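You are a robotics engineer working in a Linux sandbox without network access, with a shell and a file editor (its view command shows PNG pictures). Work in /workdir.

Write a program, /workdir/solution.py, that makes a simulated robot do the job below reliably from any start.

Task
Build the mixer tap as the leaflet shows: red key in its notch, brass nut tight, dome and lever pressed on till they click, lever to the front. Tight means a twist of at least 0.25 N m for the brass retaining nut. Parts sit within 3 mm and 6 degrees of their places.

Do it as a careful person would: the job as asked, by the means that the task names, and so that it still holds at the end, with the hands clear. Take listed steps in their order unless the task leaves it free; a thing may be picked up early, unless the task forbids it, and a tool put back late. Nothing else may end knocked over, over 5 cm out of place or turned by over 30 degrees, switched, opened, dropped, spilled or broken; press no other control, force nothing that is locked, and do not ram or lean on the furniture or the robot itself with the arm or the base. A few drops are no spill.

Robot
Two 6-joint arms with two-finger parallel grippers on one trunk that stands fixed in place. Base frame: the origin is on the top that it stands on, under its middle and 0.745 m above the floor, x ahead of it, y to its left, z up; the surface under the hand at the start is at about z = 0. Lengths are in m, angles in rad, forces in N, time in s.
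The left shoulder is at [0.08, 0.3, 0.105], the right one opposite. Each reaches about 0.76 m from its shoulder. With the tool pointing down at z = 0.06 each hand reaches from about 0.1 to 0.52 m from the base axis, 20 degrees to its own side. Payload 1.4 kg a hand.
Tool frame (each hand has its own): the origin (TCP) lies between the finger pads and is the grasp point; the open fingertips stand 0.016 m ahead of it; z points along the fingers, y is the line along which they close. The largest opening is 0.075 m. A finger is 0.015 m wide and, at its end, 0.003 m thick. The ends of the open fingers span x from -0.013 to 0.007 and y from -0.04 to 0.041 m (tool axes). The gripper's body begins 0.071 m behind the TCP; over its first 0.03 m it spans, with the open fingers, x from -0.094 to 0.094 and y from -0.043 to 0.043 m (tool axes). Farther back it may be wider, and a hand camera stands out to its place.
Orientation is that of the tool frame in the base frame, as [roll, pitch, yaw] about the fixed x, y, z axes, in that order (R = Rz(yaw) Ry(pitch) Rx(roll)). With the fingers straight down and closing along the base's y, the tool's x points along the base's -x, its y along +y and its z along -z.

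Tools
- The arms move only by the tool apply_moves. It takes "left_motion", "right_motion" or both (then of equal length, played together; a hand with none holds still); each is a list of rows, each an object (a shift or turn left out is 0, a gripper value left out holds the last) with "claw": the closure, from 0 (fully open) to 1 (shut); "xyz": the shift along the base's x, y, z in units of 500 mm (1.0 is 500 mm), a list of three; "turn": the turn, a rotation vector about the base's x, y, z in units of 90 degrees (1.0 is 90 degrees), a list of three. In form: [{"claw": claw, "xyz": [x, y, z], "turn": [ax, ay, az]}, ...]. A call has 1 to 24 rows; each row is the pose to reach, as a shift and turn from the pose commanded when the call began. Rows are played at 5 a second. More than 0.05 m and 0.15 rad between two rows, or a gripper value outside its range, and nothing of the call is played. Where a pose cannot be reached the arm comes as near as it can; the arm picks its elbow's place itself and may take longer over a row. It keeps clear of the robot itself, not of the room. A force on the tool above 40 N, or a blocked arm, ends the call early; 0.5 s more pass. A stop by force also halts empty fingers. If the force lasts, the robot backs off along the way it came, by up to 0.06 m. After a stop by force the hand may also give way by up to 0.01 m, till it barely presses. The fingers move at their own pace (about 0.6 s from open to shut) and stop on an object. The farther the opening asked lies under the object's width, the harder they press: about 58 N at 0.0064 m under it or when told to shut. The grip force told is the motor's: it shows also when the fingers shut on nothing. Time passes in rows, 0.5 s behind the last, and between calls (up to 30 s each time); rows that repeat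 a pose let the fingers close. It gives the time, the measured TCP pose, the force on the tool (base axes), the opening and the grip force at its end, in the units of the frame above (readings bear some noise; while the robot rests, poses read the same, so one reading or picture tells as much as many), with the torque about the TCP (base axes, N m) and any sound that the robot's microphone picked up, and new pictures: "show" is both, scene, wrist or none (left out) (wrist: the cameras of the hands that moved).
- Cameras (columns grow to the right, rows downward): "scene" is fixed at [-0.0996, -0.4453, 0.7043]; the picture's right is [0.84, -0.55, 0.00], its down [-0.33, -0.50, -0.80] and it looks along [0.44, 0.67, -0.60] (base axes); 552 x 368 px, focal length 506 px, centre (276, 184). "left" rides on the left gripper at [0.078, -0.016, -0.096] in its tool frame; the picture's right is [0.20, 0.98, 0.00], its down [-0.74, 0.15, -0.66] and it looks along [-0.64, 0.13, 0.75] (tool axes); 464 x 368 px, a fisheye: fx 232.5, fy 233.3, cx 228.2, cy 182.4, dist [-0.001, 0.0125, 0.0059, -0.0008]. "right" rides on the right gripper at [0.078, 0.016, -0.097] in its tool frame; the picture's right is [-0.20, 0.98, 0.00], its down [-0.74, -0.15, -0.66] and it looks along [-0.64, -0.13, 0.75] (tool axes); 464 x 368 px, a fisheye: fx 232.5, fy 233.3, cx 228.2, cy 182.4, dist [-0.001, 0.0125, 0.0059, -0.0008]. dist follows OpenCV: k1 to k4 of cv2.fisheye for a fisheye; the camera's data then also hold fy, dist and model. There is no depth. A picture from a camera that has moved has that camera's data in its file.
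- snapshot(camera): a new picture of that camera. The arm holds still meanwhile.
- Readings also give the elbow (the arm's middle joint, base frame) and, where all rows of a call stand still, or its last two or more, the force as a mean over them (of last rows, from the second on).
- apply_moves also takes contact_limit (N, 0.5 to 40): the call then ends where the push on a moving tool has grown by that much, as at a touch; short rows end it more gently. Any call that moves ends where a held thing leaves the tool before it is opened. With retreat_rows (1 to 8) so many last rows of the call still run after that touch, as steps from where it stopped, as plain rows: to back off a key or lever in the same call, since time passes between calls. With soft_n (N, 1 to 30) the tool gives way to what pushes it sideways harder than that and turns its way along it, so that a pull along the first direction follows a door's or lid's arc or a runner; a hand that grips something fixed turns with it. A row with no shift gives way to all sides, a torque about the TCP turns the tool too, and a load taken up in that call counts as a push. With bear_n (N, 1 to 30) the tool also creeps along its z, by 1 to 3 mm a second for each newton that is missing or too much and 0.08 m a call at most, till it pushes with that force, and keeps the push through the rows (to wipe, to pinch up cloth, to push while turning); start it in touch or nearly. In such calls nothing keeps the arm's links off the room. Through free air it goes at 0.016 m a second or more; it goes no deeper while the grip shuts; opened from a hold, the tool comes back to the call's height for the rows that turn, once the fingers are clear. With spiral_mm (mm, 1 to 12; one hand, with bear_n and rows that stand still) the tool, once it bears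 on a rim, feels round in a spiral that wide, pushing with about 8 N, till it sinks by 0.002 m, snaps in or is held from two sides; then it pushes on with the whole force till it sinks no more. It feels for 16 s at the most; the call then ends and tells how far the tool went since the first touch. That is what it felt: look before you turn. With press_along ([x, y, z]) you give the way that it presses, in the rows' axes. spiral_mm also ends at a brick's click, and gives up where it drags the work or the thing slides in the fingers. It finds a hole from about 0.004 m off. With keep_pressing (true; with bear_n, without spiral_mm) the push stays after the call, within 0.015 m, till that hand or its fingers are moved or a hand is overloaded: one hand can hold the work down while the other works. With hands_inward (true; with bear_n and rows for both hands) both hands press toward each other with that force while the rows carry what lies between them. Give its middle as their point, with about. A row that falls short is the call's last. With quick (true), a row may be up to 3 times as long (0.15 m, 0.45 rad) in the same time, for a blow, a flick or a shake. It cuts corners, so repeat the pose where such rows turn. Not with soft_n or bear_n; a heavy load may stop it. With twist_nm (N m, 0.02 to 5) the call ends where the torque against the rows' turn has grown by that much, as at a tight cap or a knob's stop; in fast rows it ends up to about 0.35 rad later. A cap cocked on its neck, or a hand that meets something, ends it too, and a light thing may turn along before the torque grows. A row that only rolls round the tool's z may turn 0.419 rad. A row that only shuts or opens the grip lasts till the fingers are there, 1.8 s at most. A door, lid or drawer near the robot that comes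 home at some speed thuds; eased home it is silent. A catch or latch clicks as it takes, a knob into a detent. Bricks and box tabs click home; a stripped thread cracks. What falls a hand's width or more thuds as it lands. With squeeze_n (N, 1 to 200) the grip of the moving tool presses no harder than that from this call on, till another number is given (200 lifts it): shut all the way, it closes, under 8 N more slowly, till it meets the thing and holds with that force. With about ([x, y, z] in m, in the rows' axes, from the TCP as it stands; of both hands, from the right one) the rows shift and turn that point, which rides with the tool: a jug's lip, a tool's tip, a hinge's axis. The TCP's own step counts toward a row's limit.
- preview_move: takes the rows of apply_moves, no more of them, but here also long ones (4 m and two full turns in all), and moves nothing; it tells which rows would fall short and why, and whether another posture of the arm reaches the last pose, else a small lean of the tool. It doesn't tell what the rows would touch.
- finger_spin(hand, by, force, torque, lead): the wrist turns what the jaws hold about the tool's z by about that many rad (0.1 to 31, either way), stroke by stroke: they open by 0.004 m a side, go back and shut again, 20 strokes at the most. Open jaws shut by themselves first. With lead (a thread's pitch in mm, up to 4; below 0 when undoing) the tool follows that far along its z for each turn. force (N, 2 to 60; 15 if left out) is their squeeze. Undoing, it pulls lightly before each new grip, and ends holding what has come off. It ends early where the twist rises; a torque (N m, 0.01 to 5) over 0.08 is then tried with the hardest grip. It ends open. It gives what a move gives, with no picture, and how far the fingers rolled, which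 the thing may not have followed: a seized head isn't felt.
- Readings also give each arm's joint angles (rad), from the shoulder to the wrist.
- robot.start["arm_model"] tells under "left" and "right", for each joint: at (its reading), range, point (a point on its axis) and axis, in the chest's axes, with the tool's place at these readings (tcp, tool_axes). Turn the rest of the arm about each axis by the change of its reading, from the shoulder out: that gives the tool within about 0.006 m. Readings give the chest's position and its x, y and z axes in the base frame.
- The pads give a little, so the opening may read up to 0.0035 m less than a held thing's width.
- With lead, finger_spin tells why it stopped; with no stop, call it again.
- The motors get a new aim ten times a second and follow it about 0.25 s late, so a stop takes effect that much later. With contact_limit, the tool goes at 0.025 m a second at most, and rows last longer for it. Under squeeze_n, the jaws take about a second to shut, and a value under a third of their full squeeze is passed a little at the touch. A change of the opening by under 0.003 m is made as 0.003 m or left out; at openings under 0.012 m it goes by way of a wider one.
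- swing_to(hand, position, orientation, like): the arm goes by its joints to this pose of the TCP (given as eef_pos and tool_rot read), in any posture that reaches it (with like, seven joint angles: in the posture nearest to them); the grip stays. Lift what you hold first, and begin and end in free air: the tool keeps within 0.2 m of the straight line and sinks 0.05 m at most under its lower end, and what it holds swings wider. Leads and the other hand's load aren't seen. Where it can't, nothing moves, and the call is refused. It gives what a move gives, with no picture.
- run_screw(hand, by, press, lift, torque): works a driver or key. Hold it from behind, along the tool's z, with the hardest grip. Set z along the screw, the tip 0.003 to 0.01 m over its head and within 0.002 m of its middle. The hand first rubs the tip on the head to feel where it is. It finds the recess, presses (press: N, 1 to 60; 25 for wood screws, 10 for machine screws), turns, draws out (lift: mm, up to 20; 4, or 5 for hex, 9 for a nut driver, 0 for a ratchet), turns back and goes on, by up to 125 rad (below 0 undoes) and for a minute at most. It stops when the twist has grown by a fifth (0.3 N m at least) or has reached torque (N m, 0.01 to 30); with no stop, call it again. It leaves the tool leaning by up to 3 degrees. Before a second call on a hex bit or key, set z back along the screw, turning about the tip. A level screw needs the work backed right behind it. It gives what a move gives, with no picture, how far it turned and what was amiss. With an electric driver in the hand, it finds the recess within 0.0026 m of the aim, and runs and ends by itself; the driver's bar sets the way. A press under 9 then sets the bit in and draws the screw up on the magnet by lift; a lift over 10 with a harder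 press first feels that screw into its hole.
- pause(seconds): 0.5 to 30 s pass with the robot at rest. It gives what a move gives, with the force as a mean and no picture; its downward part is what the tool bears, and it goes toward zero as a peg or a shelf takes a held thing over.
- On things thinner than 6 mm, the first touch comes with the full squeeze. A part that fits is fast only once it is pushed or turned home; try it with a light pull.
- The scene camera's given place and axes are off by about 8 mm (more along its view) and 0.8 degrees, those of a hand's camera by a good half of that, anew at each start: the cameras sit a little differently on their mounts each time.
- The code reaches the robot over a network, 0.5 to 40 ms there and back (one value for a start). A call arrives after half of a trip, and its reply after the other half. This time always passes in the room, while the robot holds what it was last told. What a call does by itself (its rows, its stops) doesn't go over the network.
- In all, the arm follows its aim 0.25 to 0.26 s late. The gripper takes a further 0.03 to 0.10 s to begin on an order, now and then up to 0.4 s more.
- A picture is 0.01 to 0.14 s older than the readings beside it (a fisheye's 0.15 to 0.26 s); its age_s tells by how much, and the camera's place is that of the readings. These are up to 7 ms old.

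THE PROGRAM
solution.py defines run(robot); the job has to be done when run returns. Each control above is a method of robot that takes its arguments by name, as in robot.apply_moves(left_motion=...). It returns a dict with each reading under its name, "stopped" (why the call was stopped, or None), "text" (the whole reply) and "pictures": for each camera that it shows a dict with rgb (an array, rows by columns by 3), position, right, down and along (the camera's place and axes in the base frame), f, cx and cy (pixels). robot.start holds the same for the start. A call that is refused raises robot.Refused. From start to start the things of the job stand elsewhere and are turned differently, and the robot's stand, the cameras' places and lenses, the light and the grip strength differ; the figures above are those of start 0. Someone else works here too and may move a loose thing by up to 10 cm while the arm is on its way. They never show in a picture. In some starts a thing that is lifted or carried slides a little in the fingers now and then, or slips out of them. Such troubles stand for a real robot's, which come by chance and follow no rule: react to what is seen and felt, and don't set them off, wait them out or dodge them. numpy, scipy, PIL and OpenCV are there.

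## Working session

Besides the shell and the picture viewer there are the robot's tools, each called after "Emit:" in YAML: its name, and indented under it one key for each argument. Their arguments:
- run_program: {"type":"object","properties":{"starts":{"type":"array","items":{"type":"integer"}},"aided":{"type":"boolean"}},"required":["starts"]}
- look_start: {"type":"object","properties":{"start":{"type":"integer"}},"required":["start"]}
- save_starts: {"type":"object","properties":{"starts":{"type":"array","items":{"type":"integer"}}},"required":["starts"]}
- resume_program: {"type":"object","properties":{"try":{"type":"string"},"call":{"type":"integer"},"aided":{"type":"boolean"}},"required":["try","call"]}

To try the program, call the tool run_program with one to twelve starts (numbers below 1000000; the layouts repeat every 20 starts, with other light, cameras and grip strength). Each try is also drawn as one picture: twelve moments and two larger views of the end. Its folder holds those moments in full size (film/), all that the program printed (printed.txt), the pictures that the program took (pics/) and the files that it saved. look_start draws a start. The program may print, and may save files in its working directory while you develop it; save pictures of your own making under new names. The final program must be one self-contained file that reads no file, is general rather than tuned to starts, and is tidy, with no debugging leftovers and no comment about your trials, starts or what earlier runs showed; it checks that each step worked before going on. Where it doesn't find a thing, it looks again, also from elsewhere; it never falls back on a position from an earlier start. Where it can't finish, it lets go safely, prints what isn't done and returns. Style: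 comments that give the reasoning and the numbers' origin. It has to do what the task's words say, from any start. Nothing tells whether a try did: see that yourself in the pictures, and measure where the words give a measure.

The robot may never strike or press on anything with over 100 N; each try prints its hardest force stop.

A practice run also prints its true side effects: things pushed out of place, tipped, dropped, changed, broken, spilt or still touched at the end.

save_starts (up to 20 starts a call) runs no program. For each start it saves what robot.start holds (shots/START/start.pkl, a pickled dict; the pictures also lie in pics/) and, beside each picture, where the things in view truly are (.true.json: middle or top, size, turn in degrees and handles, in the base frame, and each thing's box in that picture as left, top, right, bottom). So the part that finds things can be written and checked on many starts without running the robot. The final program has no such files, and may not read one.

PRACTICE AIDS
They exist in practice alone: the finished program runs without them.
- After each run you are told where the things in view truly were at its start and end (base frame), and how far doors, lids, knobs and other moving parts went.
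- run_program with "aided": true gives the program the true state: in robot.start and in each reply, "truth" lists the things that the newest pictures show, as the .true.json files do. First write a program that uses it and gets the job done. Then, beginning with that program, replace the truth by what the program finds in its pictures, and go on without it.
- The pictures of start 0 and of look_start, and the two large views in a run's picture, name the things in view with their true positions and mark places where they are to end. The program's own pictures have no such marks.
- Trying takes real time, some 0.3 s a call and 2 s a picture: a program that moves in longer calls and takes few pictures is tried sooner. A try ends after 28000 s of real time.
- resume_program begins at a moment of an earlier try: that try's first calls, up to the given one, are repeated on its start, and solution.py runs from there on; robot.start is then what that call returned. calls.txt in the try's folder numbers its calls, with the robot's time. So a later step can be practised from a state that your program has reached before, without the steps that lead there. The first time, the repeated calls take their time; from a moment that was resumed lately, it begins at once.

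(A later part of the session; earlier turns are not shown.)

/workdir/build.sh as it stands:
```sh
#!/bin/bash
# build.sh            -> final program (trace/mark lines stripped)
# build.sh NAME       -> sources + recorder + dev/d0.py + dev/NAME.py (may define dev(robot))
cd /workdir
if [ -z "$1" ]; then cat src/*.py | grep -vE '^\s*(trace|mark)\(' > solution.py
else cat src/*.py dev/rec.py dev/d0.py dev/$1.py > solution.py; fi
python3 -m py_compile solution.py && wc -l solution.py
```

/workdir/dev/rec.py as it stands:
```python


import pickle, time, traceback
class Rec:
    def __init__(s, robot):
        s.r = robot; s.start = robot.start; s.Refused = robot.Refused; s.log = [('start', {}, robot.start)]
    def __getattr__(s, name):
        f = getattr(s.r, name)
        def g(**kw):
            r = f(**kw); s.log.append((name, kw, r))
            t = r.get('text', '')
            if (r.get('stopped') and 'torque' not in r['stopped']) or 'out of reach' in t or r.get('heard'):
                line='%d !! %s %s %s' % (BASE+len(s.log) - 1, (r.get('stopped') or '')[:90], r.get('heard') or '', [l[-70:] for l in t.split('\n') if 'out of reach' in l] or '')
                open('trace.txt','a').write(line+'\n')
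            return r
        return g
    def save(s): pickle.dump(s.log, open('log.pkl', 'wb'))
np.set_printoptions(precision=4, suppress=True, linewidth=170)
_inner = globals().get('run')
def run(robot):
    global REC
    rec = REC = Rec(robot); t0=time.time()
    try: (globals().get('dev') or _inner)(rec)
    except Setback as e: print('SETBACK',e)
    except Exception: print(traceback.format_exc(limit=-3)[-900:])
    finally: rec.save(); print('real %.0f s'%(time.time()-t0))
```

```bash
cd /workdir && cat src/70_plan.py src/75_rescue.py src/80_steps.py
```

```text
# ---------------------------------------------------------------- choosing grasps

PAD = np.array([3, 0, 9]) * MM      # tool axes; where the pads bear
PAD_OVER_TIP = 8.5 * MM             # over the fingers' lowest corner, at any lean that is used
COMPASS = np.arange(0, 360, 7.5) * DEG
HEADINGS, LEANS = (grid.ravel() for grid in np.meshgrid(COMPASS, np.arange(8, 45, 4) * DEG))
LIFT = 0.05         # the hand comes straight down on a loose part from this height
HOVER = 0.025       # and brings a part to this height over its entry
TUBE_GAPE = 0.055
BRUSHING = -3 * MM  # the balls are thicker than the fingers: a part that lies close by something can still be had

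Move = collections.namedtuple("Move", "cost hand grasp place")
NO_MOVE = Move(np.inf, None, None, None)


def fingers_at(height, heading, lean):
    """Tool poses with the pads on the z axis and the fingertips at a height."""
    return shift(z=height + PAD_OVER_TIP) @ leaning(heading, lean) @ shift(*-PAD)


def grasps(part):
    """Tool poses in the part's axes."""
    return fingers_at(part.tip, HEADINGS, LEANS)


def load_of(part, held):
    """The balls that cover a part, for its pose in the tool's axes."""
    return np.column_stack([carry(held, part.bulk[:, :3]), part.bulk[:, 3]])


def tightness(room, least=2 * MM):
    return np.where(room > least, (5 * MM / np.maximum(room, 2 * MM)) ** 3 + np.maximum(2 * MM - room, 0) / (0.1 * MM), np.inf)


def lean_costs():
    """At a lean of about 16 degrees the wrist is right over the work."""
    return ((LEANS - 16 * DEG) / (16 * DEG)) ** 2


@functools.lru_cache(None)
def own_costs(part):
    """The cost of each grasp wherever the part is."""
    costs = lean_costs()
    if part is CARTRIDGE:
        costs[np.abs(np.sin(2 * HEADINGS)) > 0.01] = np.inf
    if part is LEVER:
        # The blade's direction shows best if it points at the camera, or away from it between the fingers.
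        costs += (np.cos(HEADINGS) / np.where(np.sin(HEADINGS) < 0, 0.25, 0.55)) ** 2
    if part.limb:
        for opening in (part.width, (part.width + part.gape) / 2, part.gape):
            balls = hand_balls(opening)
            tools = shift(z=np.linspace(0, LIFT, 6))[:, None] @ grasps(part)
            room = (distance_to(part.limb, carry(tools, balls[:, :3])) - balls[:, 3]).min((0, -1))
            costs += tightness(room) / 3
    return costs


def strain(hand, *tools):
    """How awkward it is to reach all of these tool poses; infinite out of reach."""
    joints = joints_for(hand.foot, inverse(hand.base) @ np.array(tools)) - hand.offsets
    room = joint_room(joints, STRETCHED).min(0)
    # The farther out the arm is stretched, the less is known of its sag.
    reach = length(tools[0][..., :2, 3] - hand.foot[:2])
    cost = (0.12 / np.maximum(room, 0.01)) ** 2 + (np.maximum(reach - 0.3, 0) / 0.15) ** 2 + (joints[0, ..., 4] / 0.6) ** 2
    # After a setback, another way is worth some effort.
    for failure in hand.failures:
        apart = (tools[0] - failure)[..., :3, :] / np.column_stack([np.full((3, 3), 0.6), (0.05, 0.05, 0.1)])
        cost = cost + 3 * np.exp(-(apart ** 2).sum((-1, -2)))
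    return np.where(room > JOINT_MARGIN, cost, np.inf)


def reach_costs(hand, pose, tools, lift, opening, things, least=2 * MM):
    """The cost of coming down along a pose's z to tool poses that are given in its axes."""
    tools = pose @ shift(z=np.linspace(0, lift, 4))[:, None] @ tools
    costs = strain(hand, tools[0], tools[-1])
    within = np.isfinite(costs)
    if within.any():
        costs[within] += tightness(clearance(things, *arm_balls(hand, hand.joints_to_reach(tools[:, within]), opening)).min(0), least)
    return costs


def part_room(part, poses, things):
    return clearance(things, carry(poses, part.bulk[:, :3]), part.bulk[:, 3])


def lift_for(bench, part):
    """How far a loose part has to go up to be free: farther if it hangs on the tap."""
    pose = bench.loose[part]
    return max(LIFT, (bench.tap[2, 3] + part.entry + HOVER - pose[2, 3]) * bench.over_tap(pose))


def pick_costs(hands, bench, part):
    """For each hand and grasp, the cost of taking a loose part."""
    return own_costs(part) + [reach_costs(hand, bench.loose[part], grasps(part), lift_for(bench, part), part.gape,
                                          bench.things(part), BRUSHING) for hand in hands]


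def swivel_room(bench, start, ends):
    """The cost of what the tube comes near to as the spout swivels from one yaw to others."""
    ways = bench.tap @ shift(z=SPOUT.seat) @ turn(2, np.linspace(start, ends, 20))
    return tightness(part_room(SPOUT, ways, bench.fixtures()).min(0) / 4)


def fitting_costs(hand, bench, part, tools):
    """For grasps that go round the compass, the cost of putting the part on the tap, and the part's yaw there."""
    costs = reach_costs(hand, bench.tap @ shift(z=part.seat), tools, part.entry - part.seat + HOVER, part.gape, bench.things(part))
    yaws = wrap(COMPASS)
    # The spout can go on askew and be swivelled to the front then.
    extra = 1.5 + np.abs(yaws) + swivel_room(bench, 0, yaws) if part is SPOUT else np.full(len(yaws), np.inf if part.keyed else 0)
    extra[0] = 0
    table = np.array([np.roll(costs.reshape(-1, len(yaws)), -k, 1).ravel() + more for k, more in enumerate(extra)])
    return table.min(0), yaws[table.argmin(0)]


@functools.lru_cache(None)
def tube_grasps():
    """Tool poses in the spout's axes that take its tube from above, and what each costs."""
    tools, costs = [], []
    along = np.abs(np.sin(HEADINGS)) > np.cos(16 * DEG)
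    for out, roll in itertools.product((0.095, 0.125, 0.15), np.arange(-30, 31, 15) * DEG):
        tools.append(shift(0, -out, 0.0178 + 0.414 * out) @ turn(1, roll) @ fingers_at(-0.014, HEADINGS[along], LEANS[along]))
        costs.append(lean_costs()[along] + (np.cos(HEADINGS[along]) / 0.25) ** 2 + (roll / 0.35) ** 2 + (0.15 - out) / 0.04)
    return np.vstack(tools), np.concatenate(costs)


def swivel_costs(hand, bench, yaws):
    """For each grasp of the tube, the cost of leading it through these yaws."""
    tools, costs = tube_grasps()
    return costs + np.max([reach_costs(hand, bench.tap @ shift(z=SPOUT.seat) @ turn(2, yaw), tools, LIFT, TUBE_GAPE,
                                       bench.things(SPOUT)) for yaw in yaws], 0)


def spare_places(bench, part):
    """Poses on level ground, clear of all else, at which a part can wait."""
    spots = level_grid(np.array([0.31, 0, 0]), (5, 14), 0.03).reshape(-1, 3)
    poses = (pose_of(spots)[:, None] @ turn(2, COMPASS[::4]) @ part.stances[0]).reshape(-1, 4, 4)
    under = carry(poses, part.bulk[:, :3])[:, :, None] + (part.bulk[:, 3, None, None] + 0.012) * BALL
    floors = bench.floor_at(under[..., :2]).reshape(len(poses), -1)
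    poses = (shift(z=floors[:, 0]) @ poses)[np.ptp(floors, axis=1) == 0]
    standing = [(ROOM[1:], shift()), (RESTS + LEAFLET, bench.board), (bench.tap_shape(part)[1:], bench.tap)] + bench.others(part)
    return poses[part_room(part, poses, standing) > 0.015]


def best_few(hands, tools, costs):
    """For each hand that has any: its cheapest grasps and their costs."""
    picked = [(hand, np.argsort(own)[:min(40, np.isfinite(own).sum())], own) for hand, own in zip(hands, costs)]
    return [(hand, tools[some], own[some]) for hand, some, own in picked if len(some)]


def relay(hands, bench, part, carriers, limit=np.inf):
    """The best move of a part to a spare place from which it can go on to the tap, if one costs less than a limit.

    carriers lists hands with the grasps that they may bring it with, and their costs so far.
    """
    things, places, gape = bench.things(part), spare_places(bench, part), max(part.width, part.waist_width) + GAPE
    takers = best_few(hands, grasps(part), [own_costs(part) + fitting_costs(hand, bench, part, grasps(part))[0] for hand in hands])
    if not (carriers and takers):
        return NO_MOVE
    # Reach alone bounds a place's cost from below; clearance is checked for the best only.
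    bounds = sum(np.min([(costs + strain(hand, places[:, None] @ tools)).min(1) for hand, tools, costs in leg], 0)
                 for leg in (carriers, takers))
    best = NO_MOVE
    for index in np.argsort(bounds)[:60]:
        if bounds[index] >= min(best.cost - 0.3, limit):
            break
        there, onward = ([costs + reach_costs(hand, places[index], tools, LIFT, gape, things) for hand, tools, costs in leg]
                         for leg in (carriers, takers))
        for (hand, tools, _), costs in zip(carriers, there):
            total = costs.min() + np.concatenate(onward).min()
            if total < min(best.cost, limit):
                best = Move(total, hand, tools[costs.argmin()], places[index])
    return best


def resting_place(hands, bench, part, hand, grasp):
    """The best move of a part that a hand has with this grasp to a spare place."""
    return relay(hands, bench, part, [(hand, grasp[None], np.zeros(1))])


def plan(hands, bench, part, detour):
    """The best next move of a loose part: onto the tap, or to a place on its way.

    A stop on the way lets the other hand take over, or the same hand take it
    from another side. It costs detour more, for each pick is a risk.
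    """
    tools, picks = grasps(part), pick_costs(hands, bench, part)
    costs = picks + [fitting_costs(hand, bench, part, tools)[0] for hand in hands]
    side, k = np.unravel_index(costs.argmin(), costs.shape)
    if costs.min() > detour + picks.min():
        move = relay(hands, bench, part, best_few(hands, tools, picks), costs.min() - detour)
        if move.hand is not None:
            return move
    if not np.isfinite(costs.min()):
        raise Setback("no hand can bring the %s to the tap" % part.name)
    return Move(costs.min(), hands[side], tools[k], None)


# ---------------------------------------------------------------- parts that have fallen over
# One hand takes such a part as it lies. If it cannot stand it upright itself, it holds
# it out, and the other hand takes it over the right way up.

HANDING = 3         # the cost of the second hand's pick, and of its way to a spare place


def balls_at(tools, opening):
    """Centres of the balls that cover a hand at tool poses, and their radii."""
    balls = hand_balls(opening)
    return carry(tools, balls[:, :3]), balls[:, 3]


@functools.lru_cache(None)
def waist_grasps(part):
    """Tool poses in a part's axes that take its waist from any side, with all else of it clear."""
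    headings, leans = (grid.ravel() for grid in np.meshgrid(COMPASS[::2], np.arange(-175, 180, 10) * DEG))
    tools = part.waist @ leaning(headings, leans) @ shift(*-PAD)
    room = np.min([clearance([(part.shape, shift())], *balls_at(tools @ shift(z=-back), part.waist_width + more))
                   for back, more in ((0, 0.6 * GAPE), (0, GAPE), (0.015, GAPE), (0.03, GAPE))], 0)
    return tools[room > 2 * MM]


def sharing_costs(part, first, tools):
    """The cost of usual grasps while the other hand holds the waist; first is that hand's pose in the part's axes."""
    # The second hand comes down with open jaws and shuts; then the first opens and backs off.
    stages = [(0, 0, lift, GAPE) for lift in (0.03, 0.015, 0)] + [(back, GAPE, 0, 0) for back in (0, 0.015, 0.03)]
    room = np.inf
    for back, more, lift, gape in stages:
        own, own_radii = balls_at(first @ shift(z=-back), part.waist_width + more)
        other, radii = balls_at(shift(z=lift) @ tools, part.width + gape)
        room = np.minimum(room, (length(other[:, :, None] - own) - radii[:, None] - own_radii).min((1, 2)))
    return tightness(room / 2)


def meeting(hands, bench, part, giver, first):
    """Where a hand with this grasp best holds a part out, and how the other takes it: a Move."""
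    taker, costs = hands[giver is hands[0]], own_costs(part) + sharing_costs(part, first, grasps(part))
    rng = np.random.default_rng(0)
    poses = pose_of(rng.uniform((0.22, -0.12, 0.2), (0.4, 0.12, 0.34), (6000, 3)), Rotation.random(6000, rng).as_matrix())
    giving = strain(giver, poses @ first, poses @ first @ shift(z=-LIFT))
    poses, giving = poses[np.isfinite(giving)], giving[np.isfinite(giving)]
    for _, tools, costs in best_few([taker], grasps(part), [costs]):
        total = giving[:, None] + costs + strain(taker, poses[:, None] @ tools, poses[:, None] @ shift(z=LIFT) @ tools)
        for i, k in zip(*np.unravel_index(np.argsort(total, None)[:300], total.shape)):
            arms = [arm_balls(giver, giver.joints_to_reach(poses[i] @ first), part.waist_width, load_of(part, inverse(first))),
                    arm_balls(taker, taker.joints_to_reach(poses[i] @ tools[k]), part.gape)]
            if np.isfinite(total[i, k]) and min(clearance(bench.things(part), *arm) for arm in arms) > 0.025:
                return Move(total[i, k] + HANDING, taker, tools[k], poses[i])
    return NO_MOVE


def waist_costs(hands, bench, part):
    """For each hand and waist grasp, the cost of taking a loose part as it lies."""
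    level = pose_of(bench.loose[part][:3, 3])
    tools = inverse(level) @ bench.loose[part] @ waist_grasps(part)
    # The camera sees best at the usual lean, and the jaws should close level.
    awkward = (length(tools[:, 2, :3] - leaning(0, 16 * DEG)[2, :3]) / 0.3) ** 2
    return awkward + [reach_costs(hand, level, tools, lift_for(bench, part), part.waist_width + GAPE, bench.things(), BRUSHING)
                      for hand in hands]


def has_fallen(hands, bench, part):
    return lean_of(bench.loose[part]) > FALLEN or np.isinf(pick_costs(hands, bench, part).min())


def access_cost(hands, bench, part):
    """The least cost of getting hold of a loose part in any way."""
    return 10 + waist_costs(hands, bench, part).min() if has_fallen(hands, bench, part) else pick_costs(hands, bench, part).min()


def plan_rescue(hands, bench, part):
    """The best way to take a fallen part such that it can be stood upright, or be taken over by the other hand."""
    picks = [Move(cost, hand, tool, None) for hand, tools, costs in best_few(hands, waist_grasps(part), waist_costs(hands, bench, part))
             for tool, cost in zip(tools, costs)]
    best = NO_MOVE
    for pick in sorted(picks, key=lambda pick: pick.cost):
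        if pick.cost < best.cost - 4:
            total = pick.cost + min(way(hands, bench, part, pick.hand, pick.grasp).cost for way in (resting_place, meeting))
            best = pick._replace(cost=total) if total < best.cost else best
    if best.hand is None:
        raise Setback("no hand can get at the %s where it lies" % part.name)
    return best


# ---------------------------------------------------------------- a part in the hand

STEP = 3 * MM       # of a descent; two steps that make no way load the soft arm with about 3 N


class Grip:
    """A part in a hand, by its usual place or by its waist; held is its pose in the tool's axes."""

    def __init__(self, rig, hand, part, held, by_waist=False):
        self.rig, self.hand, self.part, self.held, self.by_waist = rig, hand, part, held, by_waist
        self.axis, self.width = (part.waist, part.waist_width) if by_waist else (shift(), part.width)
        self.known = True       # whether the last look bore out that pose
        self.setbacks = 0
        self.origin = None      # the tool's pose when the jaws shut

    def pose(self):
        return self.rig.tool(self.hand) @ self.held

    def height(self, base):
        return (inverse(base) @ self.pose())[2, 3]

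    def tool_for(self, pose):
        return pose @ inverse(self.held)

    def raised(self, pose, height):
        """The tool's pose at a height over its grip on the part in this pose."""
        return self.tool_for(shift(z=height) @ pose if self.by_waist else pose @ shift(z=height))

    def holds(self):
        return self.rig.holds(self.hand, self.width)

    def heading(self):
        """The way the fingers point about the axis of the place that they hold."""
        own = self.held @ self.axis
        return np.arctan2(-own[1, 0], own[1, 1])

    def square(self):
        """Allow for the jaws, which centre and square the part as they shut."""
        own = self.held @ self.axis
        self.held = moved(own, np.r_[0, -own[1, 3], 0, np.cross(own[:3, 2], unit(own[:3, 2] * [1, 0, 1]))]) @ inverse(self.axis)
        if self.part is CARTRIDGE and not self.by_waist:
            self.held = self.held @ turn(2, wrap(4 * self.heading()) / 4)

    def see(self, view, hiding=()):
        """Measure how the part lies in the fingers. True if it has slid or pivoted markedly since the last look."""
        part, before = self.part, self.held
        if not self.holds():
            raise Setback("the %s is not between the fingers" % part.name)
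        # The pads fix it across the jaws. It can slide between them, and pivot about the line through them.
        # Only the spout is heavy enough to turn in other ways, and long enough for one view to show that.
        pivot = self.axis @ shift(z=carry(inverse(before @ self.axis), PAD)[2]) @ turn(2, self.heading())
        slide, roll, spin = {SPOUT: (1.5, 1, 2), LEVER: (2, 0.4, 0.4)}.get(part, (1.5, 0.3, 0))
        doubt = [slide * MM, 0.3 * MM, slide * MM, roll * DEG, 5 * DEG, spin * DEG * (1 + self.by_waist)]

        def fit(guess, shape=part.shape):
            return fit_shape([view], shape, guess, doubt, hiding, lambda view: view.tool, pivot)

        held, support = fit(before)
        if support < 0.5:
            # Among so many guesses one fits by chance, so it must fit clearly better to be believed.
            slipped = max(map(fit, self.slips()), key=support_of)
            held, support = slipped if slipped[1] > max(support + 0.12, PLAIN + 0.03) else (held, support)
        if part.gauge is not part.shape:
            stayed, shifted = fit(before, part.gauge), fit(held, part.gauge)
            held = shifted[0] if shifted[1] > stayed[1] + 0.04 else stayed[0]
        trace("held", gap(before @ pivot, held @ pivot), support)
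        self.known = support > SEEN
        if not self.known:
            raise Setback("the %s has slipped in the fingers" % part.name)
        self.held, change = held, gap(before @ pivot, held @ pivot)
        return length(change[:3]) > 3 * MM or length(change[3:]) > 3.5 * DEG

    def slips(self):
        """Poses that the part may have slipped to: pivoted about the pads, and lower."""
        pivots = shift(*PAD) @ turn(1, np.arange(-40, 41, 10) * DEG) @ shift(*-PAD)
        lower = pose_of(np.outer([0, -7 * MM], self.rig.tool(self.hand)[2, :3]))
        return (lower @ pivots[:, None] @ self.held).reshape(-1, 4, 4)

    def lower(self, base, until):
        """Go down a pose's z axis to a height. False if the part comes to rest before."""
        stalls = 0
        while self.height(base) > until:
            before = self.height(base)
            self.rig.glide(self.hand, self.tool_for(base @ shift(z=before - STEP)))
            stalls = stalls + 1 if before - self.height(base) < STEP / 4 else 0
            trace("lower", gap(np.eye(4), inverse(base) @ self.pose()), self.rig.force(self.hand))
            if stalls == 2:
                return False
        return True

    def centred(self, base, play=0.0):
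        """The base, shifted sideways till it lies within some play of the part."""
        off = (inverse(base) @ self.pose())[:2, 3]
        return base @ shift(*off * max(0, 1 - play / (length(off) + 1e-9)))

    def feel_about(self, base):
        """Dab the part on the edge that it hangs on, at the likeliest spots first. True when it drops in.

        Sliding it would not do: the arm is too soft to overcome the friction.
        """
        ledge, lag = self.height(base), np.zeros(2)
        spots = np.stack(np.meshgrid(*[np.arange(-5, 5.1, 0.25) * MM] * 2), -1).reshape(-1, 2)
        # The camera judges worst along its line of sight.
        chance = np.exp(-0.5 * ((spots @ turn(2, self.heading())[:2, :2] / [2 * MM, 1.2 * MM]) ** 2).sum(1))
        for _ in range(25):
            here = (inverse(base) @ self.pose())[:3, 3]
            chance *= 1 - 0.7 * np.exp(-0.5 * (length(spots - here[:2]) / (0.7 * MM)) ** 2)
            spot = np.r_[spots[chance.argmax()], here[2]]
            # The lift also takes up what the command lies below the part.
            way = np.array([here, spot, spot, spot, spot]) + np.outer([3, 3, 3, 1.2, 0], STEP * UP)
            self.rig.follow(self.hand, self.tool_for(base @ pose_of(way)))
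            trace("dab", gap(np.eye(4), inverse(base) @ self.pose()), self.rig.force(self.hand), spot[:2] / MM)
            if self.height(base) < ledge - 2 * MM:
                return True
            # If it is held from the side, more dabs would only wind the arm up like a spring.
            lag += spot[:2] - (inverse(base) @ self.pose())[:2, 3]
            if length(lag) > 15 * MM:
                break
        return False

    def slide_in(self, base, tap):
        """Lower the part till it is past every edge of the tap; returns where its way turned out to be."""
        for _ in range(7):
            if self.lower(base, self.part.snug):
                return base
            if self.see(self.rig.look(self.hand), [tap]):
                raise Setback("the %s has slipped in the fingers on its way down" % self.part.name)
            if not self.feel_about(base):
                break
            base = self.centred(base)
        raise Setback("the %s hangs on an edge, %.0f mm over its seat"
                      % (self.part.name, (self.height(base) - self.part.seat) / MM))

    def press(self, base, most):
        """Push with a growing force till the part clicks, or goes no farther under the most force (N)."""
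        rig, snaps, force, stalls, step = self.rig, self.rig.snaps, 0.0, 0, MM
        # The pads slide at about 25 N, so the hand may go on when the part does not.
        while stalls < 3 and rig.snaps <= snaps and self.height(base) > self.part.seat - 5 * MM:
            before = self.height(base)
            goal = self.centred(base, MM) @ shift(z=before - step)
            # At about 30 N the command is so far ahead that the robot takes the arm for blocked.
            free = rig.bear(self.hand, self.tool_for(goal), self.pose()[:3, 3], force=-force * base[:3, 2])
            trace("press", gap(np.eye(4), inverse(base) @ self.pose()), rig.force(self.hand), force)
            if not free:
                break
            if rig.force(self.hand) @ base[:3, 2] >= most or force >= most:
                stalls, step = stalls + (before - self.height(base) < MM), 0
            elif before - self.height(base) < MM:
                force, step = force + 2.5, MM
            else:
                step = 2 * MM
        rig.ease(self.hand)
```

```bash
cd /workdir && ./build.sh && cmp solution.py dev/final_036pre.py
```

```text
2552 solution.py
```

Emit:
run_program:
  starts: [54,55,56,57,58,59,60,61,62,63,64,65]
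  aided: false

```text
start 54: the program ran to its end; ended at 1188 s after 691 calls; force stops 0; side effects: none; picture: runs/037_start54/film.png
truly, at the start (base frame, m): granite offcut with the tap body middle [0.331, 0.116, 0.078], turned 87.0 degrees; swivel spout middle [0.397, 0.393, 0.037], turned 142.0 degrees; tap cartridge middle [0.476, -0.094, 0.043], turned 171.0 degrees; brass retaining nut middle [0.428, -0.232, 0.016], turned -90.0 degrees; chrome dome middle [0.328, -0.232, 0.023], turned -90.0 degrees; tap lever middle [0.317, -0.142, 0.025], turned -90.0 degrees; tap kit board middle [0.357, 0.068, 0.032], turned -90.0 degrees; mixer tap leaflet middle [0.641, -0.01, 0.133], turned -86.0 degrees
truly, at the end (base frame, m): granite offcut with the tap body middle [0.331, 0.116, 0.078], turned 87.0 degrees; swivel spout middle [0.368, 0.114, 0.113], turned 87.0 degrees; chrome dome middle [0.286, 0.118, 0.144], turned -49.0 degrees; tap lever middle [0.328, 0.116, 0.177], turned 87.0 degrees
Setback: stopped in row 2 (right hand): the held thing left the tool
Setback: stopped in row 5 (right hand): the held thing left the tool
Setback: stopped in row 3 (right hand): the held thing left the tool
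The tap is built.

start 55: the program ran to its end; ended at 681 s after 465 calls; force stops 0; side effects: none; picture: runs/037_start55/film.png
truly, at the start (base frame, m): granite offcut with the tap body middle [0.335, 0.138, 0.078], turned -167.0 degrees; swivel spout middle [0.31, 0.375, 0.038], turned -22.0 degrees; tap cartridge middle [0.39, -0.02, 0.043], turned -100.0 degrees; brass retaining nut middle [0.398, -0.16, 0.016], turned -12.0 degrees; chrome dome middle [0.305, -0.14, 0.023], turned -90.0 degrees; tap lever middle [0.294, -0.05, 0.025], turned -90.0 degrees; tap kit board middle [0.335, 0.16, 0.032], turned -90.0 degrees; mixer tap leaflet middle [0.595, 0.116, 0.133], turned -90.0 degrees
truly, at the end (base frame, m): granite offcut with the tap body middle [0.335, 0.138, 0.078], turned -167.0 degrees; swivel spout middle [0.327, 0.173, 0.113], turned -167.0 degrees; chrome dome middle [0.345, 0.094, 0.144], turned -62.0 degrees; tap lever middle [0.335, 0.133, 0.177], turned -165.0 degrees; tap kit board middle [0.335, 0.16, 0.032], turned -90.0 degrees
Setback: the nut is not where it was
The tap is built.

start 56: the program ran to its end; ended at 354 s after 176 calls; force stops 0; side effects: tap spout is still touched; picture: runs/037_start56/film.png
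truly, at the start (base frame, m): granite offcut with the tap body middle [0.285, 0.186, 0.078], turned -90.0 degrees; swivel spout middle [0.281, 0.423, 0.037], turned -8.0 degrees; tap cartridge middle [0.422, 0.081, 0.043], turned 178.0 degrees; brass retaining nut middle [0.385, -0.092, 0.016], turned -23.0 degrees; chrome dome middle [0.274, -0.114, 0.023], turned -90.0 degrees; tap lever middle [0.264, -0.024, 0.025], turned -90.0 degrees; tap kit board middle [0.305, 0.186, 0.032], turned -90.0 degrees; mixer tap leaflet middle [0.583, 0.078, 0.133], turned -87.0 degrees
truly, at the end (base frame, m): granite offcut with the tap body middle [0.285, 0.186, 0.078], turned -90.0 degrees; swivel spout middle [0.287, 0.365, 0.172], turned -99.0 degrees; tap cartridge middle [0.422, 0.081, 0.043], turned 178.0 degrees; brass retaining nut middle [0.385, -0.092, 0.016], turned -23.0 degrees; chrome dome middle [0.274, -0.114, 0.023], turned -90.0 degrees; tap lever middle [0.264, -0.024, 0.025], turned -90.0 degrees; tap kit board middle [0.305, 0.186, 0.032], turned -90.0 degrees; mixer tap leaflet middle [0.583, 0.078, 0.133], turned -87.0 degrees
Setback: the spout has slipped too far in the fingers
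Setback: there is no place to put the spout down
Setback: there is no place to put the spout down
Setback: there is no place to put the spout down
Setback: there is no place to put the spout down
Setback: there is no place to put the spout down
Setback: there is no place to put the spout down
Setback: there is no place to put the spout down
While giving up: there is no place to put the spout down
Not done: spout, cartridge, nut, dome, lever (there is no place to put the spout down).

start 57: the program ran to its end; ended at 585 s after 404 calls; force stops 0; side effects: none; picture: runs/037_start57/film.png
truly, at the start (base frame, m): granite offcut with the tap body middle [0.338, -0.11, 0.078], turned 91.0 degrees; swivel spout middle [0.389, 0.179, 0.034], turned 83.0 degrees; tap cartridge middle [0.372, -0.329, 0.043], turned -91.0 degrees; brass retaining nut middle [0.373, -0.419, 0.016], turned -91.0 degrees; chrome dome middle [0.273, -0.418, 0.023], turned -91.0 degrees; tap lever middle [0.263, -0.327, 0.025], turned -91.0 degrees; tap kit board middle [0.306, -0.118, 0.032], turned -91.0 degrees; mixer tap leaflet middle [0.61, -0.185, 0.133], turned -89.0 degrees
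truly, at the end (base frame, m): granite offcut with the tap body middle [0.339, -0.11, 0.078], turned 91.0 degrees; swivel spout middle [0.375, -0.109, 0.113], turned 91.0 degrees; tap cartridge middle [0.295, -0.11, 0.143], turned 90.0 degrees; brass retaining nut middle [0.294, -0.111, 0.141], turned -36.0 degrees; chrome dome middle [0.294, -0.111, 0.144], turned -22.0 degrees; tap lever middle [0.335, -0.11, 0.177], turned 91.0 degrees; tap kit board middle [0.306, -0.118, 0.032], turned -91.0 degrees
The tap is built.

start 58: the program ran to its end; ended at 1130 s after 625 calls; force stops 0; side effects: none; picture: runs/037_start58/film.png
truly, at the start (base frame, m): granite offcut with the tap body middle [0.33, 0.108, 0.078], turned 15.0 degrees; swivel spout middle [0.302, 0.456, 0.035], turned -62.0 degrees; tap cartridge middle [0.453, -0.05, 0.043], turned -90.0 degrees; brass retaining nut middle [0.455, -0.14, 0.016], turned -90.0 degrees; chrome dome middle [0.355, -0.14, 0.023], turned -90.0 degrees; tap lever middle [0.344, -0.05, 0.025], turned -90.0 degrees; tap kit board middle [0.385, 0.16, 0.032], turned -90.0 degrees; mixer tap leaflet middle [0.655, 0.098, 0.133], turned -91.0 degrees
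truly, at the end (base frame, m): granite offcut with the tap body middle [0.331, 0.108, 0.078], turned 15.0 degrees; swivel spout middle [0.34, 0.073, 0.113], turned 15.0 degrees; chrome dome middle [0.319, 0.152, 0.144], turned -61.0 degrees; tap lever middle [0.33, 0.112, 0.177], turned 14.0 degrees; tap kit board middle [0.385, 0.16, 0.032], turned -90.0 degrees
Setback: stopped in row 2 (left hand): the held thing left the tool
The tap is built.

start 59: the program ran to its end; ended at 1068 s after 549 calls; force stops 0; side effects: none; picture: runs/037_start59/film.png
truly, at the start (base frame, m): granite offcut with the tap body middle [0.344, 0.108, 0.078], turned 25.0 degrees; swivel spout middle [0.396, 0.476, 0.037], turned -113.0 degrees; tap cartridge middle [0.462, -0.054, 0.043], turned -96.0 degrees; brass retaining nut middle [0.459, -0.154, 0.016], turned -146.0 degrees; chrome dome middle [0.342, -0.147, 0.023], turned -88.0 degrees; tap lever middle [0.328, -0.057, 0.025], turned -88.0 degrees; tap kit board middle [0.361, 0.154, 0.032], turned -88.0 degrees; mixer tap leaflet middle [0.648, 0.141, 0.133], turned -89.0 degrees
truly, at the end (base frame, m): granite offcut with the tap body middle [0.345, 0.108, 0.078], turned 25.0 degrees; swivel spout middle [0.36, 0.074, 0.113], turned 25.0 degrees; chrome dome middle [0.326, 0.149, 0.144], turned -51.0 degrees; tap lever middle [0.344, 0.111, 0.177], turned 26.0 degrees; tap kit board middle [0.361, 0.154, 0.032], turned -88.0 degrees
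Setback: stopped in row 4 (left hand): the held thing left the tool
The tap is built.

start 60: the program ran to its end; ended at 669 s after 444 calls; force stops 0; side effects: none; picture: runs/037_start60/film.png
truly, at the start (base frame, m): granite offcut with the tap body middle [0.337, 0.249, 0.078], turned -67.0 degrees; swivel spout middle [0.364, 0.46, 0.055], turned -90.0 degrees; tap cartridge middle [0.322, 0.057, 0.044], turned -64.0 degrees; brass retaining nut middle [0.455, -0.09, 0.016], turned -90.0 degrees; chrome dome middle [0.355, -0.09, 0.023], turned -90.0 degrees; tap lever middle [0.344, 0.0, 0.025], turned -90.0 degrees; tap kit board middle [0.385, 0.21, 0.032], turned -90.0 degrees; mixer tap leaflet middle [0.652, 0.214, 0.133], turned -90.0 degrees
truly, at the end (base frame, m): granite offcut with the tap body middle [0.338, 0.249, 0.078], turned -67.0 degrees; swivel spout middle [0.305, 0.233, 0.113], turned -66.0 degrees; chrome dome middle [0.379, 0.266, 0.144], turned -45.0 degrees; tap lever middle [0.342, 0.25, 0.177], turned -68.0 degrees; tap kit board middle [0.385, 0.21, 0.032], turned -90.0 degrees
Setback: the lever is not where it was
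The tap is built.

start 61: the program ran to its end; ended at 785 s after 518 calls; force stops 0; side effects: none; picture: runs/037_start61/film.png
truly, at the start (base frame, m): granite offcut with the tap body middle [0.282, 0.118, 0.078], turned 145.0 degrees; swivel spout middle [0.385, 0.404, 0.037], turned 51.0 degrees; tap cartridge middle [0.396, -0.082, 0.043], turned -90.0 degrees; brass retaining nut middle [0.398, -0.172, 0.016], turned -90.0 degrees; chrome dome middle [0.306, -0.195, 0.023], turned 166.0 degrees; tap lever middle [0.287, -0.083, 0.025], turned -90.0 degrees; tap kit board middle [0.327, 0.127, 0.032], turned -90.0 degrees; mixer tap leaflet middle [0.6, 0.089, 0.133], turned -90.0 degrees
truly, at the end (base frame, m): granite offcut with the tap body middle [0.282, 0.118, 0.078], turned 145.0 degrees; swivel spout middle [0.303, 0.148, 0.113], turned 145.0 degrees; chrome dome middle [0.256, 0.081, 0.144], turned -162.0 degrees; tap lever middle [0.28, 0.115, 0.177], turned 146.0 degrees; tap kit board middle [0.327, 0.127, 0.032], turned -90.0 degrees
Setback: the cartridge is not where it was
The tap is built.

start 62: the program ran to its end; ended at 1568 s after 651 calls; force stops 0; side effects: none; picture: runs/037_start62/film.png
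truly, at the start (base frame, m): granite offcut with the tap body middle [0.277, 0.084, 0.078], turned 2.0 degrees; swivel spout middle [0.415, 0.421, 0.034], turned 94.0 degrees; tap cartridge middle [0.431, -0.067, 0.043], turned -99.0 degrees; brass retaining nut middle [0.405, -0.19, 0.016], turned -90.0 degrees; chrome dome middle [0.305, -0.19, 0.023], turned -90.0 degrees; tap lever middle [0.294, -0.1, 0.025], turned -90.0 degrees; tap kit board middle [0.335, 0.11, 0.032], turned -90.0 degrees; mixer tap leaflet middle [0.599, 0.114, 0.133], turned -88.0 degrees
truly, at the end (base frame, m): granite offcut with the tap body middle [0.277, 0.084, 0.078], turned 2.0 degrees; swivel spout middle [0.279, 0.048, 0.113], turned 2.0 degrees; chrome dome middle [0.276, 0.129, 0.144], turned -50.0 degrees; tap lever middle [0.277, 0.089, 0.177], turned 2.0 degrees; tap kit board middle [0.335, 0.11, 0.032], turned -90.0 degrees
Setback: stopped in row 3 (left hand): the held thing left the tool
Setback: no hand can get at the lever where it lies
Setback: the lever has slipped too far in the fingers
Setback: stopped in row 2 (right hand): the held thing left the tool
The tap is built.

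start 63: the program ran to its end; ended at 674 s after 451 calls; force stops 0; side effects: none; picture: runs/037_start63/film.png
truly, at the start (base frame, m): granite offcut with the tap body middle [0.321, 0.135, 0.078], turned -123.0 degrees; swivel spout middle [0.415, 0.47, 0.034], turned -142.0 degrees; tap cartridge middle [0.509, -0.084, 0.043], turned -102.0 degrees; brass retaining nut middle [0.464, -0.181, 0.016], turned -143.0 degrees; chrome dome middle [0.337, -0.211, 0.023], turned -113.0 degrees; tap lever middle [0.344, -0.1, 0.025], turned -90.0 degrees; tap kit board middle [0.385, 0.11, 0.032], turned -90.0 degrees; mixer tap leaflet middle [0.643, 0.11, 0.133], turned -90.0 degrees
truly, at the end (base frame, m): granite offcut with the tap body middle [0.322, 0.135, 0.078], turned -123.0 degrees; swivel spout middle [0.291, 0.155, 0.113], turned -124.0 degrees; chrome dome middle [0.359, 0.11, 0.144], turned -81.0 degrees; tap lever middle [0.325, 0.133, 0.177], turned -124.0 degrees
Setback: the tap is not where it was
The tap is built.

start 64: the program ran to its end; ended at 672 s after 479 calls; force stops 0; side effects: none; picture: runs/037_start64/film.png
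truly, at the start (base frame, m): granite offcut with the tap body middle [0.282, -0.167, 0.078], turned 127.0 degrees; swivel spout middle [0.421, 0.133, 0.037], turned -175.0 degrees; tap cartridge middle [0.391, -0.394, 0.043], turned -91.0 degrees; brass retaining nut middle [0.409, -0.471, 0.016], turned -155.0 degrees; chrome dome middle [0.292, -0.483, 0.023], turned -91.0 degrees; tap lever middle [0.282, -0.393, 0.025], turned -91.0 degrees; tap kit board middle [0.325, -0.183, 0.032], turned -91.0 degrees
truly, at the end (base frame, m): granite offcut with the tap body middle [0.282, -0.167, 0.078], turned 127.0 degrees; swivel spout middle [0.311, -0.145, 0.113], turned 127.0 degrees; tap cartridge middle [0.248, -0.193, 0.143], turned 128.0 degrees; brass retaining nut middle [0.246, -0.194, 0.141], turned -104.0 degrees; chrome dome middle [0.246, -0.194, 0.144], turned -23.0 degrees; tap lever middle [0.279, -0.169, 0.177], turned 128.0 degrees; tap kit board middle [0.325, -0.183, 0.032], turned -91.0 degrees; mixer tap leaflet middle [0.608, -0.251, 0.133], turned -90.0 degrees
The tap is built.

start 65: the program ran to its end; ended at 862 s after 571 calls; force stops 0; side effects: none; picture: runs/037_start65/film.png
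truly, at the start (base frame, m): granite offcut with the tap body middle [0.323, 0.041, 0.078], turned -2.0 degrees; swivel spout middle [0.455, 0.331, 0.036], turned 79.0 degrees; tap cartridge middle [0.448, -0.11, 0.043], turned -119.0 degrees; brass retaining nut middle [0.455, -0.24, 0.016], turned -90.0 degrees; chrome dome middle [0.349, -0.222, 0.023], turned -25.0 degrees; tap lever middle [0.344, -0.15, 0.025], turned -90.0 degrees; tap kit board middle [0.385, 0.06, 0.032], turned -90.0 degrees; mixer tap leaflet middle [0.643, 0.06, 0.133], turned -90.0 degrees
truly, at the end (base frame, m): granite offcut with the tap body middle [0.323, 0.041, 0.078], turned -3.0 degrees; swivel spout middle [0.323, 0.005, 0.113], turned -2.0 degrees; chrome dome middle [0.325, 0.086, 0.144], turned 16.0 degrees; tap lever middle [0.323, 0.046, 0.177], turned -3.0 degrees
Setback: the tap is not where it was
Setback: the lever hangs on an edge, 12 mm over its seat
The tap is built.
```

View /workdir/runs/037_start56/film.png

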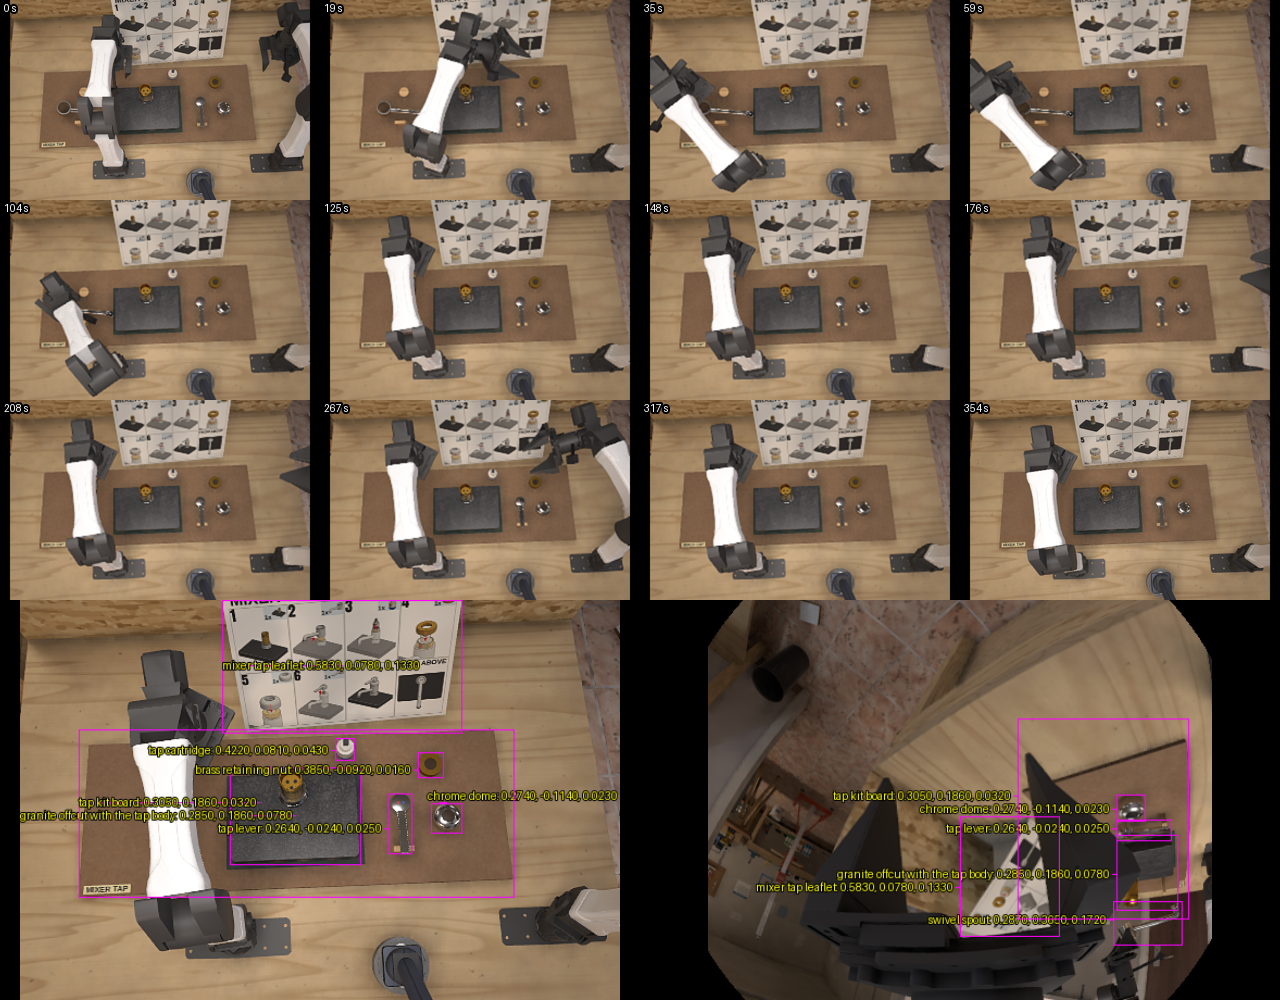

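```bash
cd /workdir; ls runs/037_start56 runs/037_start56/pics | head -80; head -70 runs/037_start56/calls.txt | cut -c1-170; cat src/30_parts.py
```

```text
runs/037_start56:
calls.txt
film
film.png
pics
printed.txt
solution.py

runs/037_start56/pics:
000_left.json
000_left.png
000_right.json
000_right.png
000_scene.json
000_scene.png
009_left.json
009_left.png
011_left.json
011_left.png
014_left.json
014_left.png
017_left.json
017_left.png
019_left.json
019_left.png
024_left.json
024_left.png
028_right.json
028_right.png
030_right.json
030_right.png
033_right.json
033_right.png
036_right.json
036_right.png
038_right.json
038_right.png
043_right.json
043_right.png
047_left.json
047_left.png
051_left.json
051_left.png
053_left.json
053_left.png
059_left.json
059_left.png
062_left.json
062_left.png
067_left.json
067_left.png
070_right.json
070_right.png
073_right.json
073_right.png
075_right.json
075_right.png
078_right.json
078_right.png
081_right.json
081_right.png
084_right.json
084_right.png
089_left.json
089_left.png
093_right.json
093_right.png
095_right.json
095_right.png
097_right.json
097_right.png
100_right.json
100_right.png
102_right.json
102_right.png
106_right.json
106_right.png
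110_left.json
110_left.png
114_right.json
1 1.8 s apply_moves
2 4.4 s apply_moves
3 6.2 s apply_moves
4 8.7 s apply_moves
5 9.6 s apply_moves
6 13.2 s apply_moves
7 14.1 s apply_moves
8 17.9 s apply_moves
9 18.8 s apply_moves
10 20.6 s apply_moves
11 21.5 s apply_moves
12 24.5 s apply_moves
13 25.4 s apply_moves
14 29.2 s apply_moves
15 30.1 s apply_moves
16 35.5 s apply_moves
17 36.6 s apply_moves
18 37.5 s apply_moves
19 38.5 s apply_moves
20 42.0 s apply_moves
21 43.0 s apply_moves
22 46.7 s apply_moves
23 47.7 s apply_moves
24 49.4 s apply_moves
25 50.4 s apply_moves
26 53.3 s apply_moves
27 54.3 s apply_moves
28 58.0 s apply_moves
29 59.0 s apply_moves
30 64.3 s apply_moves
31 65.5 s apply_moves
32 66.4 s apply_moves
33 97.5 s apply_moves
34 101.5 s apply_moves
35 102.5 s apply_moves
36 103.5 s apply_moves
37 104.2 s apply_moves
38 105.2 s apply_moves
39 106.1 s apply_moves
40 107.1 s apply_moves
41 108.1 s apply_moves
42 108.8 s apply_moves
43 109.9 s apply_moves
44 111.1 s apply_moves
45 112.0 s apply_moves
46 117.7 s apply_moves
47 118.6 s apply_moves
48 121.0 s apply_moves
49 125.1 s apply_moves
50 125.9 s apply_moves
51 126.8 s apply_moves
52 127.8 s apply_moves
53 131.4 s apply_moves
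54 132.3 s apply_moves
55 136.1 s apply_moves
56 137.0 s apply_moves
57 138.9 s apply_moves
58 139.8 s apply_moves
59 142.9 s apply_moves
60 143.8 s apply_moves
61 147.6 s apply_moves
62 148.5 s apply_moves
63 153.9 s apply_moves
64 155.0 s apply_moves
65 156.0 s apply_moves
66 157.1 s apply_moves
67 158.1 s apply_moves
68 158.8 s apply_moves
69 159.8 s apply_moves
70 160.7 s apply_moves


# ---------------------------------------------------------------- the parts
# Sizes in mm, measured in close pictures. A part's origin is the middle of its
# underside and its front (tube, key, blade) points along -y. The tap's origin
# is the middle of the brass body's upper rim, its notch toward -y.

BOARD_Z = 9 * MM
RIM_Z = 144 * MM
SLAB = [Block((-125, -130.3, -133), (125, 39.7, -105), rounded=12)]
BODY = [Lathe([(0, -105), (28.4, -105, 1), (28.4, -102), (26.5, -100), (26.5, -77, 1), (20.8, -77, 1), (20.8, -15, 1),
               (20.7, -0.4, 1), (18, -0.4, 1), (18, -35, 1), (0, -35)])]


GAPE = 19 * MM      # by so much the jaws are wider than a thing on their way to it


class Part:
    """A loose part: its shape, where the pads take it and how it goes onto the tap.

    width       across the place where the pads take it
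    tip         height of the fingertips on it
    entry       height of its underside over the rim where it first can meet the tap
    snug        the same where it is past every edge that it could hang on
    caught      the same below which it only has to be pressed or screwed on
    seat        the same where it is home
    push        the most force (N) that it is pressed with
    waist       a round place (pose, with z along it, and width) to take it by when it has fallen over
    bulk        balls (x, y, z, radius) that cover it
    limb        the solids that stick out of it and that the fingers must miss
    faint_limb  the same with fewer points, for the gauge by which its pose is measured from close by
    crown       opening and height at which fingertips can press on it from above
    stances     its poses on level ground, the usual one first
    """

    def __init__(self, name, core, width, tip, entry, snug, caught, seat, push, waist, bulk,
                 limb=(), faint_limb=None, crown=None, stances=(shift(),)):
        self.name, self.core, self.limb, self.shape = name, core, list(limb), core + list(limb)
        self.gauge = self.shape if faint_limb is None else core + faint_limb
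        self.push, self.stances = push, np.array(stances)
        self.width, self.tip, self.entry, self.snug, self.caught, self.seat = np.array([width, tip, entry, snug, caught, seat]) * MM
        self.waist, self.waist_width = waist[0], waist[1] * MM
        self.gape = self.width + GAPE
        self.bulk = np.array(bulk) * MM
        self.crown = None if crown is None else np.array(crown) * MM
        self.keyed = len(self.shape) > 1

    def skin(self):
        """Points spread evenly over its surface."""
        centres, radii = self.bulk[:, :3], self.bulk[:, 3:]
        points = np.random.default_rng(0).uniform((centres - radii).min(0), (centres + radii).max(0), (30000, 3))
        points = points[np.abs(distance_to(self.shape, points)) < 0.7 * MM]
        chosen = [0]
        for _ in range(90):
            chosen.append(length(points[:, None] - points[chosen]).min(1).argmax())
        return points[chosen]

    @property
    def middle(self):
        return pose_of((self.skin.min(0) + self.skin.max(0)) / 2 * [0, bool(self.limb), 1])

    def tumbled_doubt(self, slide, tilt):
        """Doubts about its middle when it may lie any way: a limb's far end is no less sure than the rest."""
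        swing = min(tilt, slide / length(self.skin - self.middle[:3, 3]).max())
        return [slide] * 3 + ([swing, tilt, swing] if self.limb else [tilt, tilt, 0])


SPOUT = Part("spout", [Lathe([(21.45, 0, 1), (25.6, 0, 1), (25.6, 59.5, 1), (21.45, 59.5, 1)])],
             width=51, tip=14, entry=0, snug=-66, caught=-69, seat=-74.5, push=10,
             waist=(shift(0, -65 * MM, 44.7 * MM) @ turn(0, 67.5 * DEG), 19),
             bulk=[(0, 0, 18, 29), (0, 0, 40, 29), (0, -178, 58, 13), (0, -172, 79, 13)]
             + [(0, -y, 16 + 0.42 * y, 12) for y in range(40, 160, 16)],
             limb=[rod((0, -27, 29), (0, -155, 82), 9), rod((0, -178, 80), (0, -178, 52), 9)],
             # Its tube tips it over onto the outlet, unless it stands on its rests.
             stances=[shift(0, 16 * MM, 7 * MM) @ turn(0, 16 * DEG), shift()])
# Taken by the flats of its stem, so that the jaws themselves set the key's direction.
CARTRIDGE = Part("cartridge", [Block((-4, -4.9, 49), (4, 4.9, 66.4)), Block((-2.8, -20.5, 22.3), (2.8, -17, 32.8)),
                               Lathe([(0, 0), (17.1, 0, 1), (17.6, 10.4, 1), (17.6, 34, 1), (11.3, 34, 1), (11.3, 49.2, 1), (0, 49.2)])],
                 width=9, tip=52, entry=0, snug=-8, caught=-24.5, seat=-35, push=26, crown=(0, 66.4),
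                 waist=(shift(z=13 * MM), 35), bulk=[(0, 0, 17, 23), (0, 0, 50, 17)])
NUT = Part("nut", [Lathe([(21.3, 0, 1), (23.7, 0, 1), (23.7, 13.2, 1), (11.8, 13.2, 1), (11.8, 10.2, 1), (21.3, 10.2)])],
           width=48, tip=2.5, entry=22, snug=-0.5, caught=-1, seat=-10, push=6, waist=(shift(z=3 * MM), 48),
           bulk=[(x, y, 8, 13) for x in (-10, 10) for y in (-10, 10)])
DOME = Part("dome", [Lathe([(24.8, 0, 1), (27.6, 0, 1), (27.6, 15), (27.2, 18.5), (25.7, 22), (22.4, 25), (18, 26.8),
                            (12.5, 27.9, 1), (12.5, 19.7, 1), (24.8, 17)])],
            width=55, tip=3, entry=14, snug=-5, caught=-3, seat=-15, push=25, crown=(32, 26.5), waist=(shift(z=8 * MM), 55),
            bulk=[(x, y, 15, 17) for x in (-10, 10) for y in (-10, 10)])
# Chrome walls mirror the board and hardly show; the two dots and the blade's flat top do.
# The blade's long edges tell little along the line of sight, and must not outvote the hub.
BLADE = shift(0, -20 * MM, 21.6 * MM) @ turn(0, -0.073)
BLADE_CORNERS = [((-7.3, -80.3, -2.3), (7.3, 4.2, 2.3)), ((-8.5, -81.5, -0.5), (8.5, 6, 0.5))]
LEVER = Part("lever", [Lathe([(0, 0), (20.3, 0, 1), (20.3, 18), (19.5, 23), (14, 24.9), (7, 25.7), (0, 26)])]
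             + [Lathe([(0, 25), (2.45, 25), (2.45, 26, 1), (0, 26)], shift(x * MM)) for x in (-5.15, 5.15)],
             width=40, tip=4, entry=32, snug=25, caught=26, seat=18, push=25, crown=(12, 26), waist=(shift(z=9 * MM), 40),
             bulk=[(0, 0, 16, 21)] + [(0, -y, 20 + 0.075 * y, 11) for y in range(30, 100, 13)],
             limb=[Block(*corners, BLADE) for corners in BLADE_CORNERS],
             faint_limb=[Block(*corners, BLADE, most=11) for corners in BLADE_CORNERS])
PARTS = [SPOUT, CARTRIDGE, NUT, DOME, LEVER]

# The kit board (origin: the middle of its top, x ahead) with its rests, and the
# leaflet that leans back just behind it.
BOARD = [Block((-155, -420, -9), (155, 420, 0))]
MAT = [Block((-115, -135, 0), (75, 135, 2))]
RESTS = [Lathe([(0, 0), (19.5, 0, 1), (19.5, 15, 1), (0, 15)], shift(60 * MM, 250 * MM)),
         Block((-76, 230, 0), (-64, 270, 55)), Block((-96, -230, 0), (-84, -190, 20))]
LEAFLET = [Block((0, -600, -50), (300, 600, 340), shift(162 * MM) @ turn(1, 25 * DEG))]
# The table, the camera's pole and the arms' own feet. Table and board count as 4 mm
# lower than they are, for fingertips may come that much nearer to them than to other things.
ROOM = [Block((-500, -900, -100), (900, 900, -4)), Block((-100, -50, 0), (50, 50, 700))] \
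    + [Lathe([(0, 0), (70, 0), (70, 150), (0, 150)], shift(0.06, y)) for y in (-0.3, 0.3)]
KIT = placed(BOARD, shift(z=-4 * MM)) + RESTS
```

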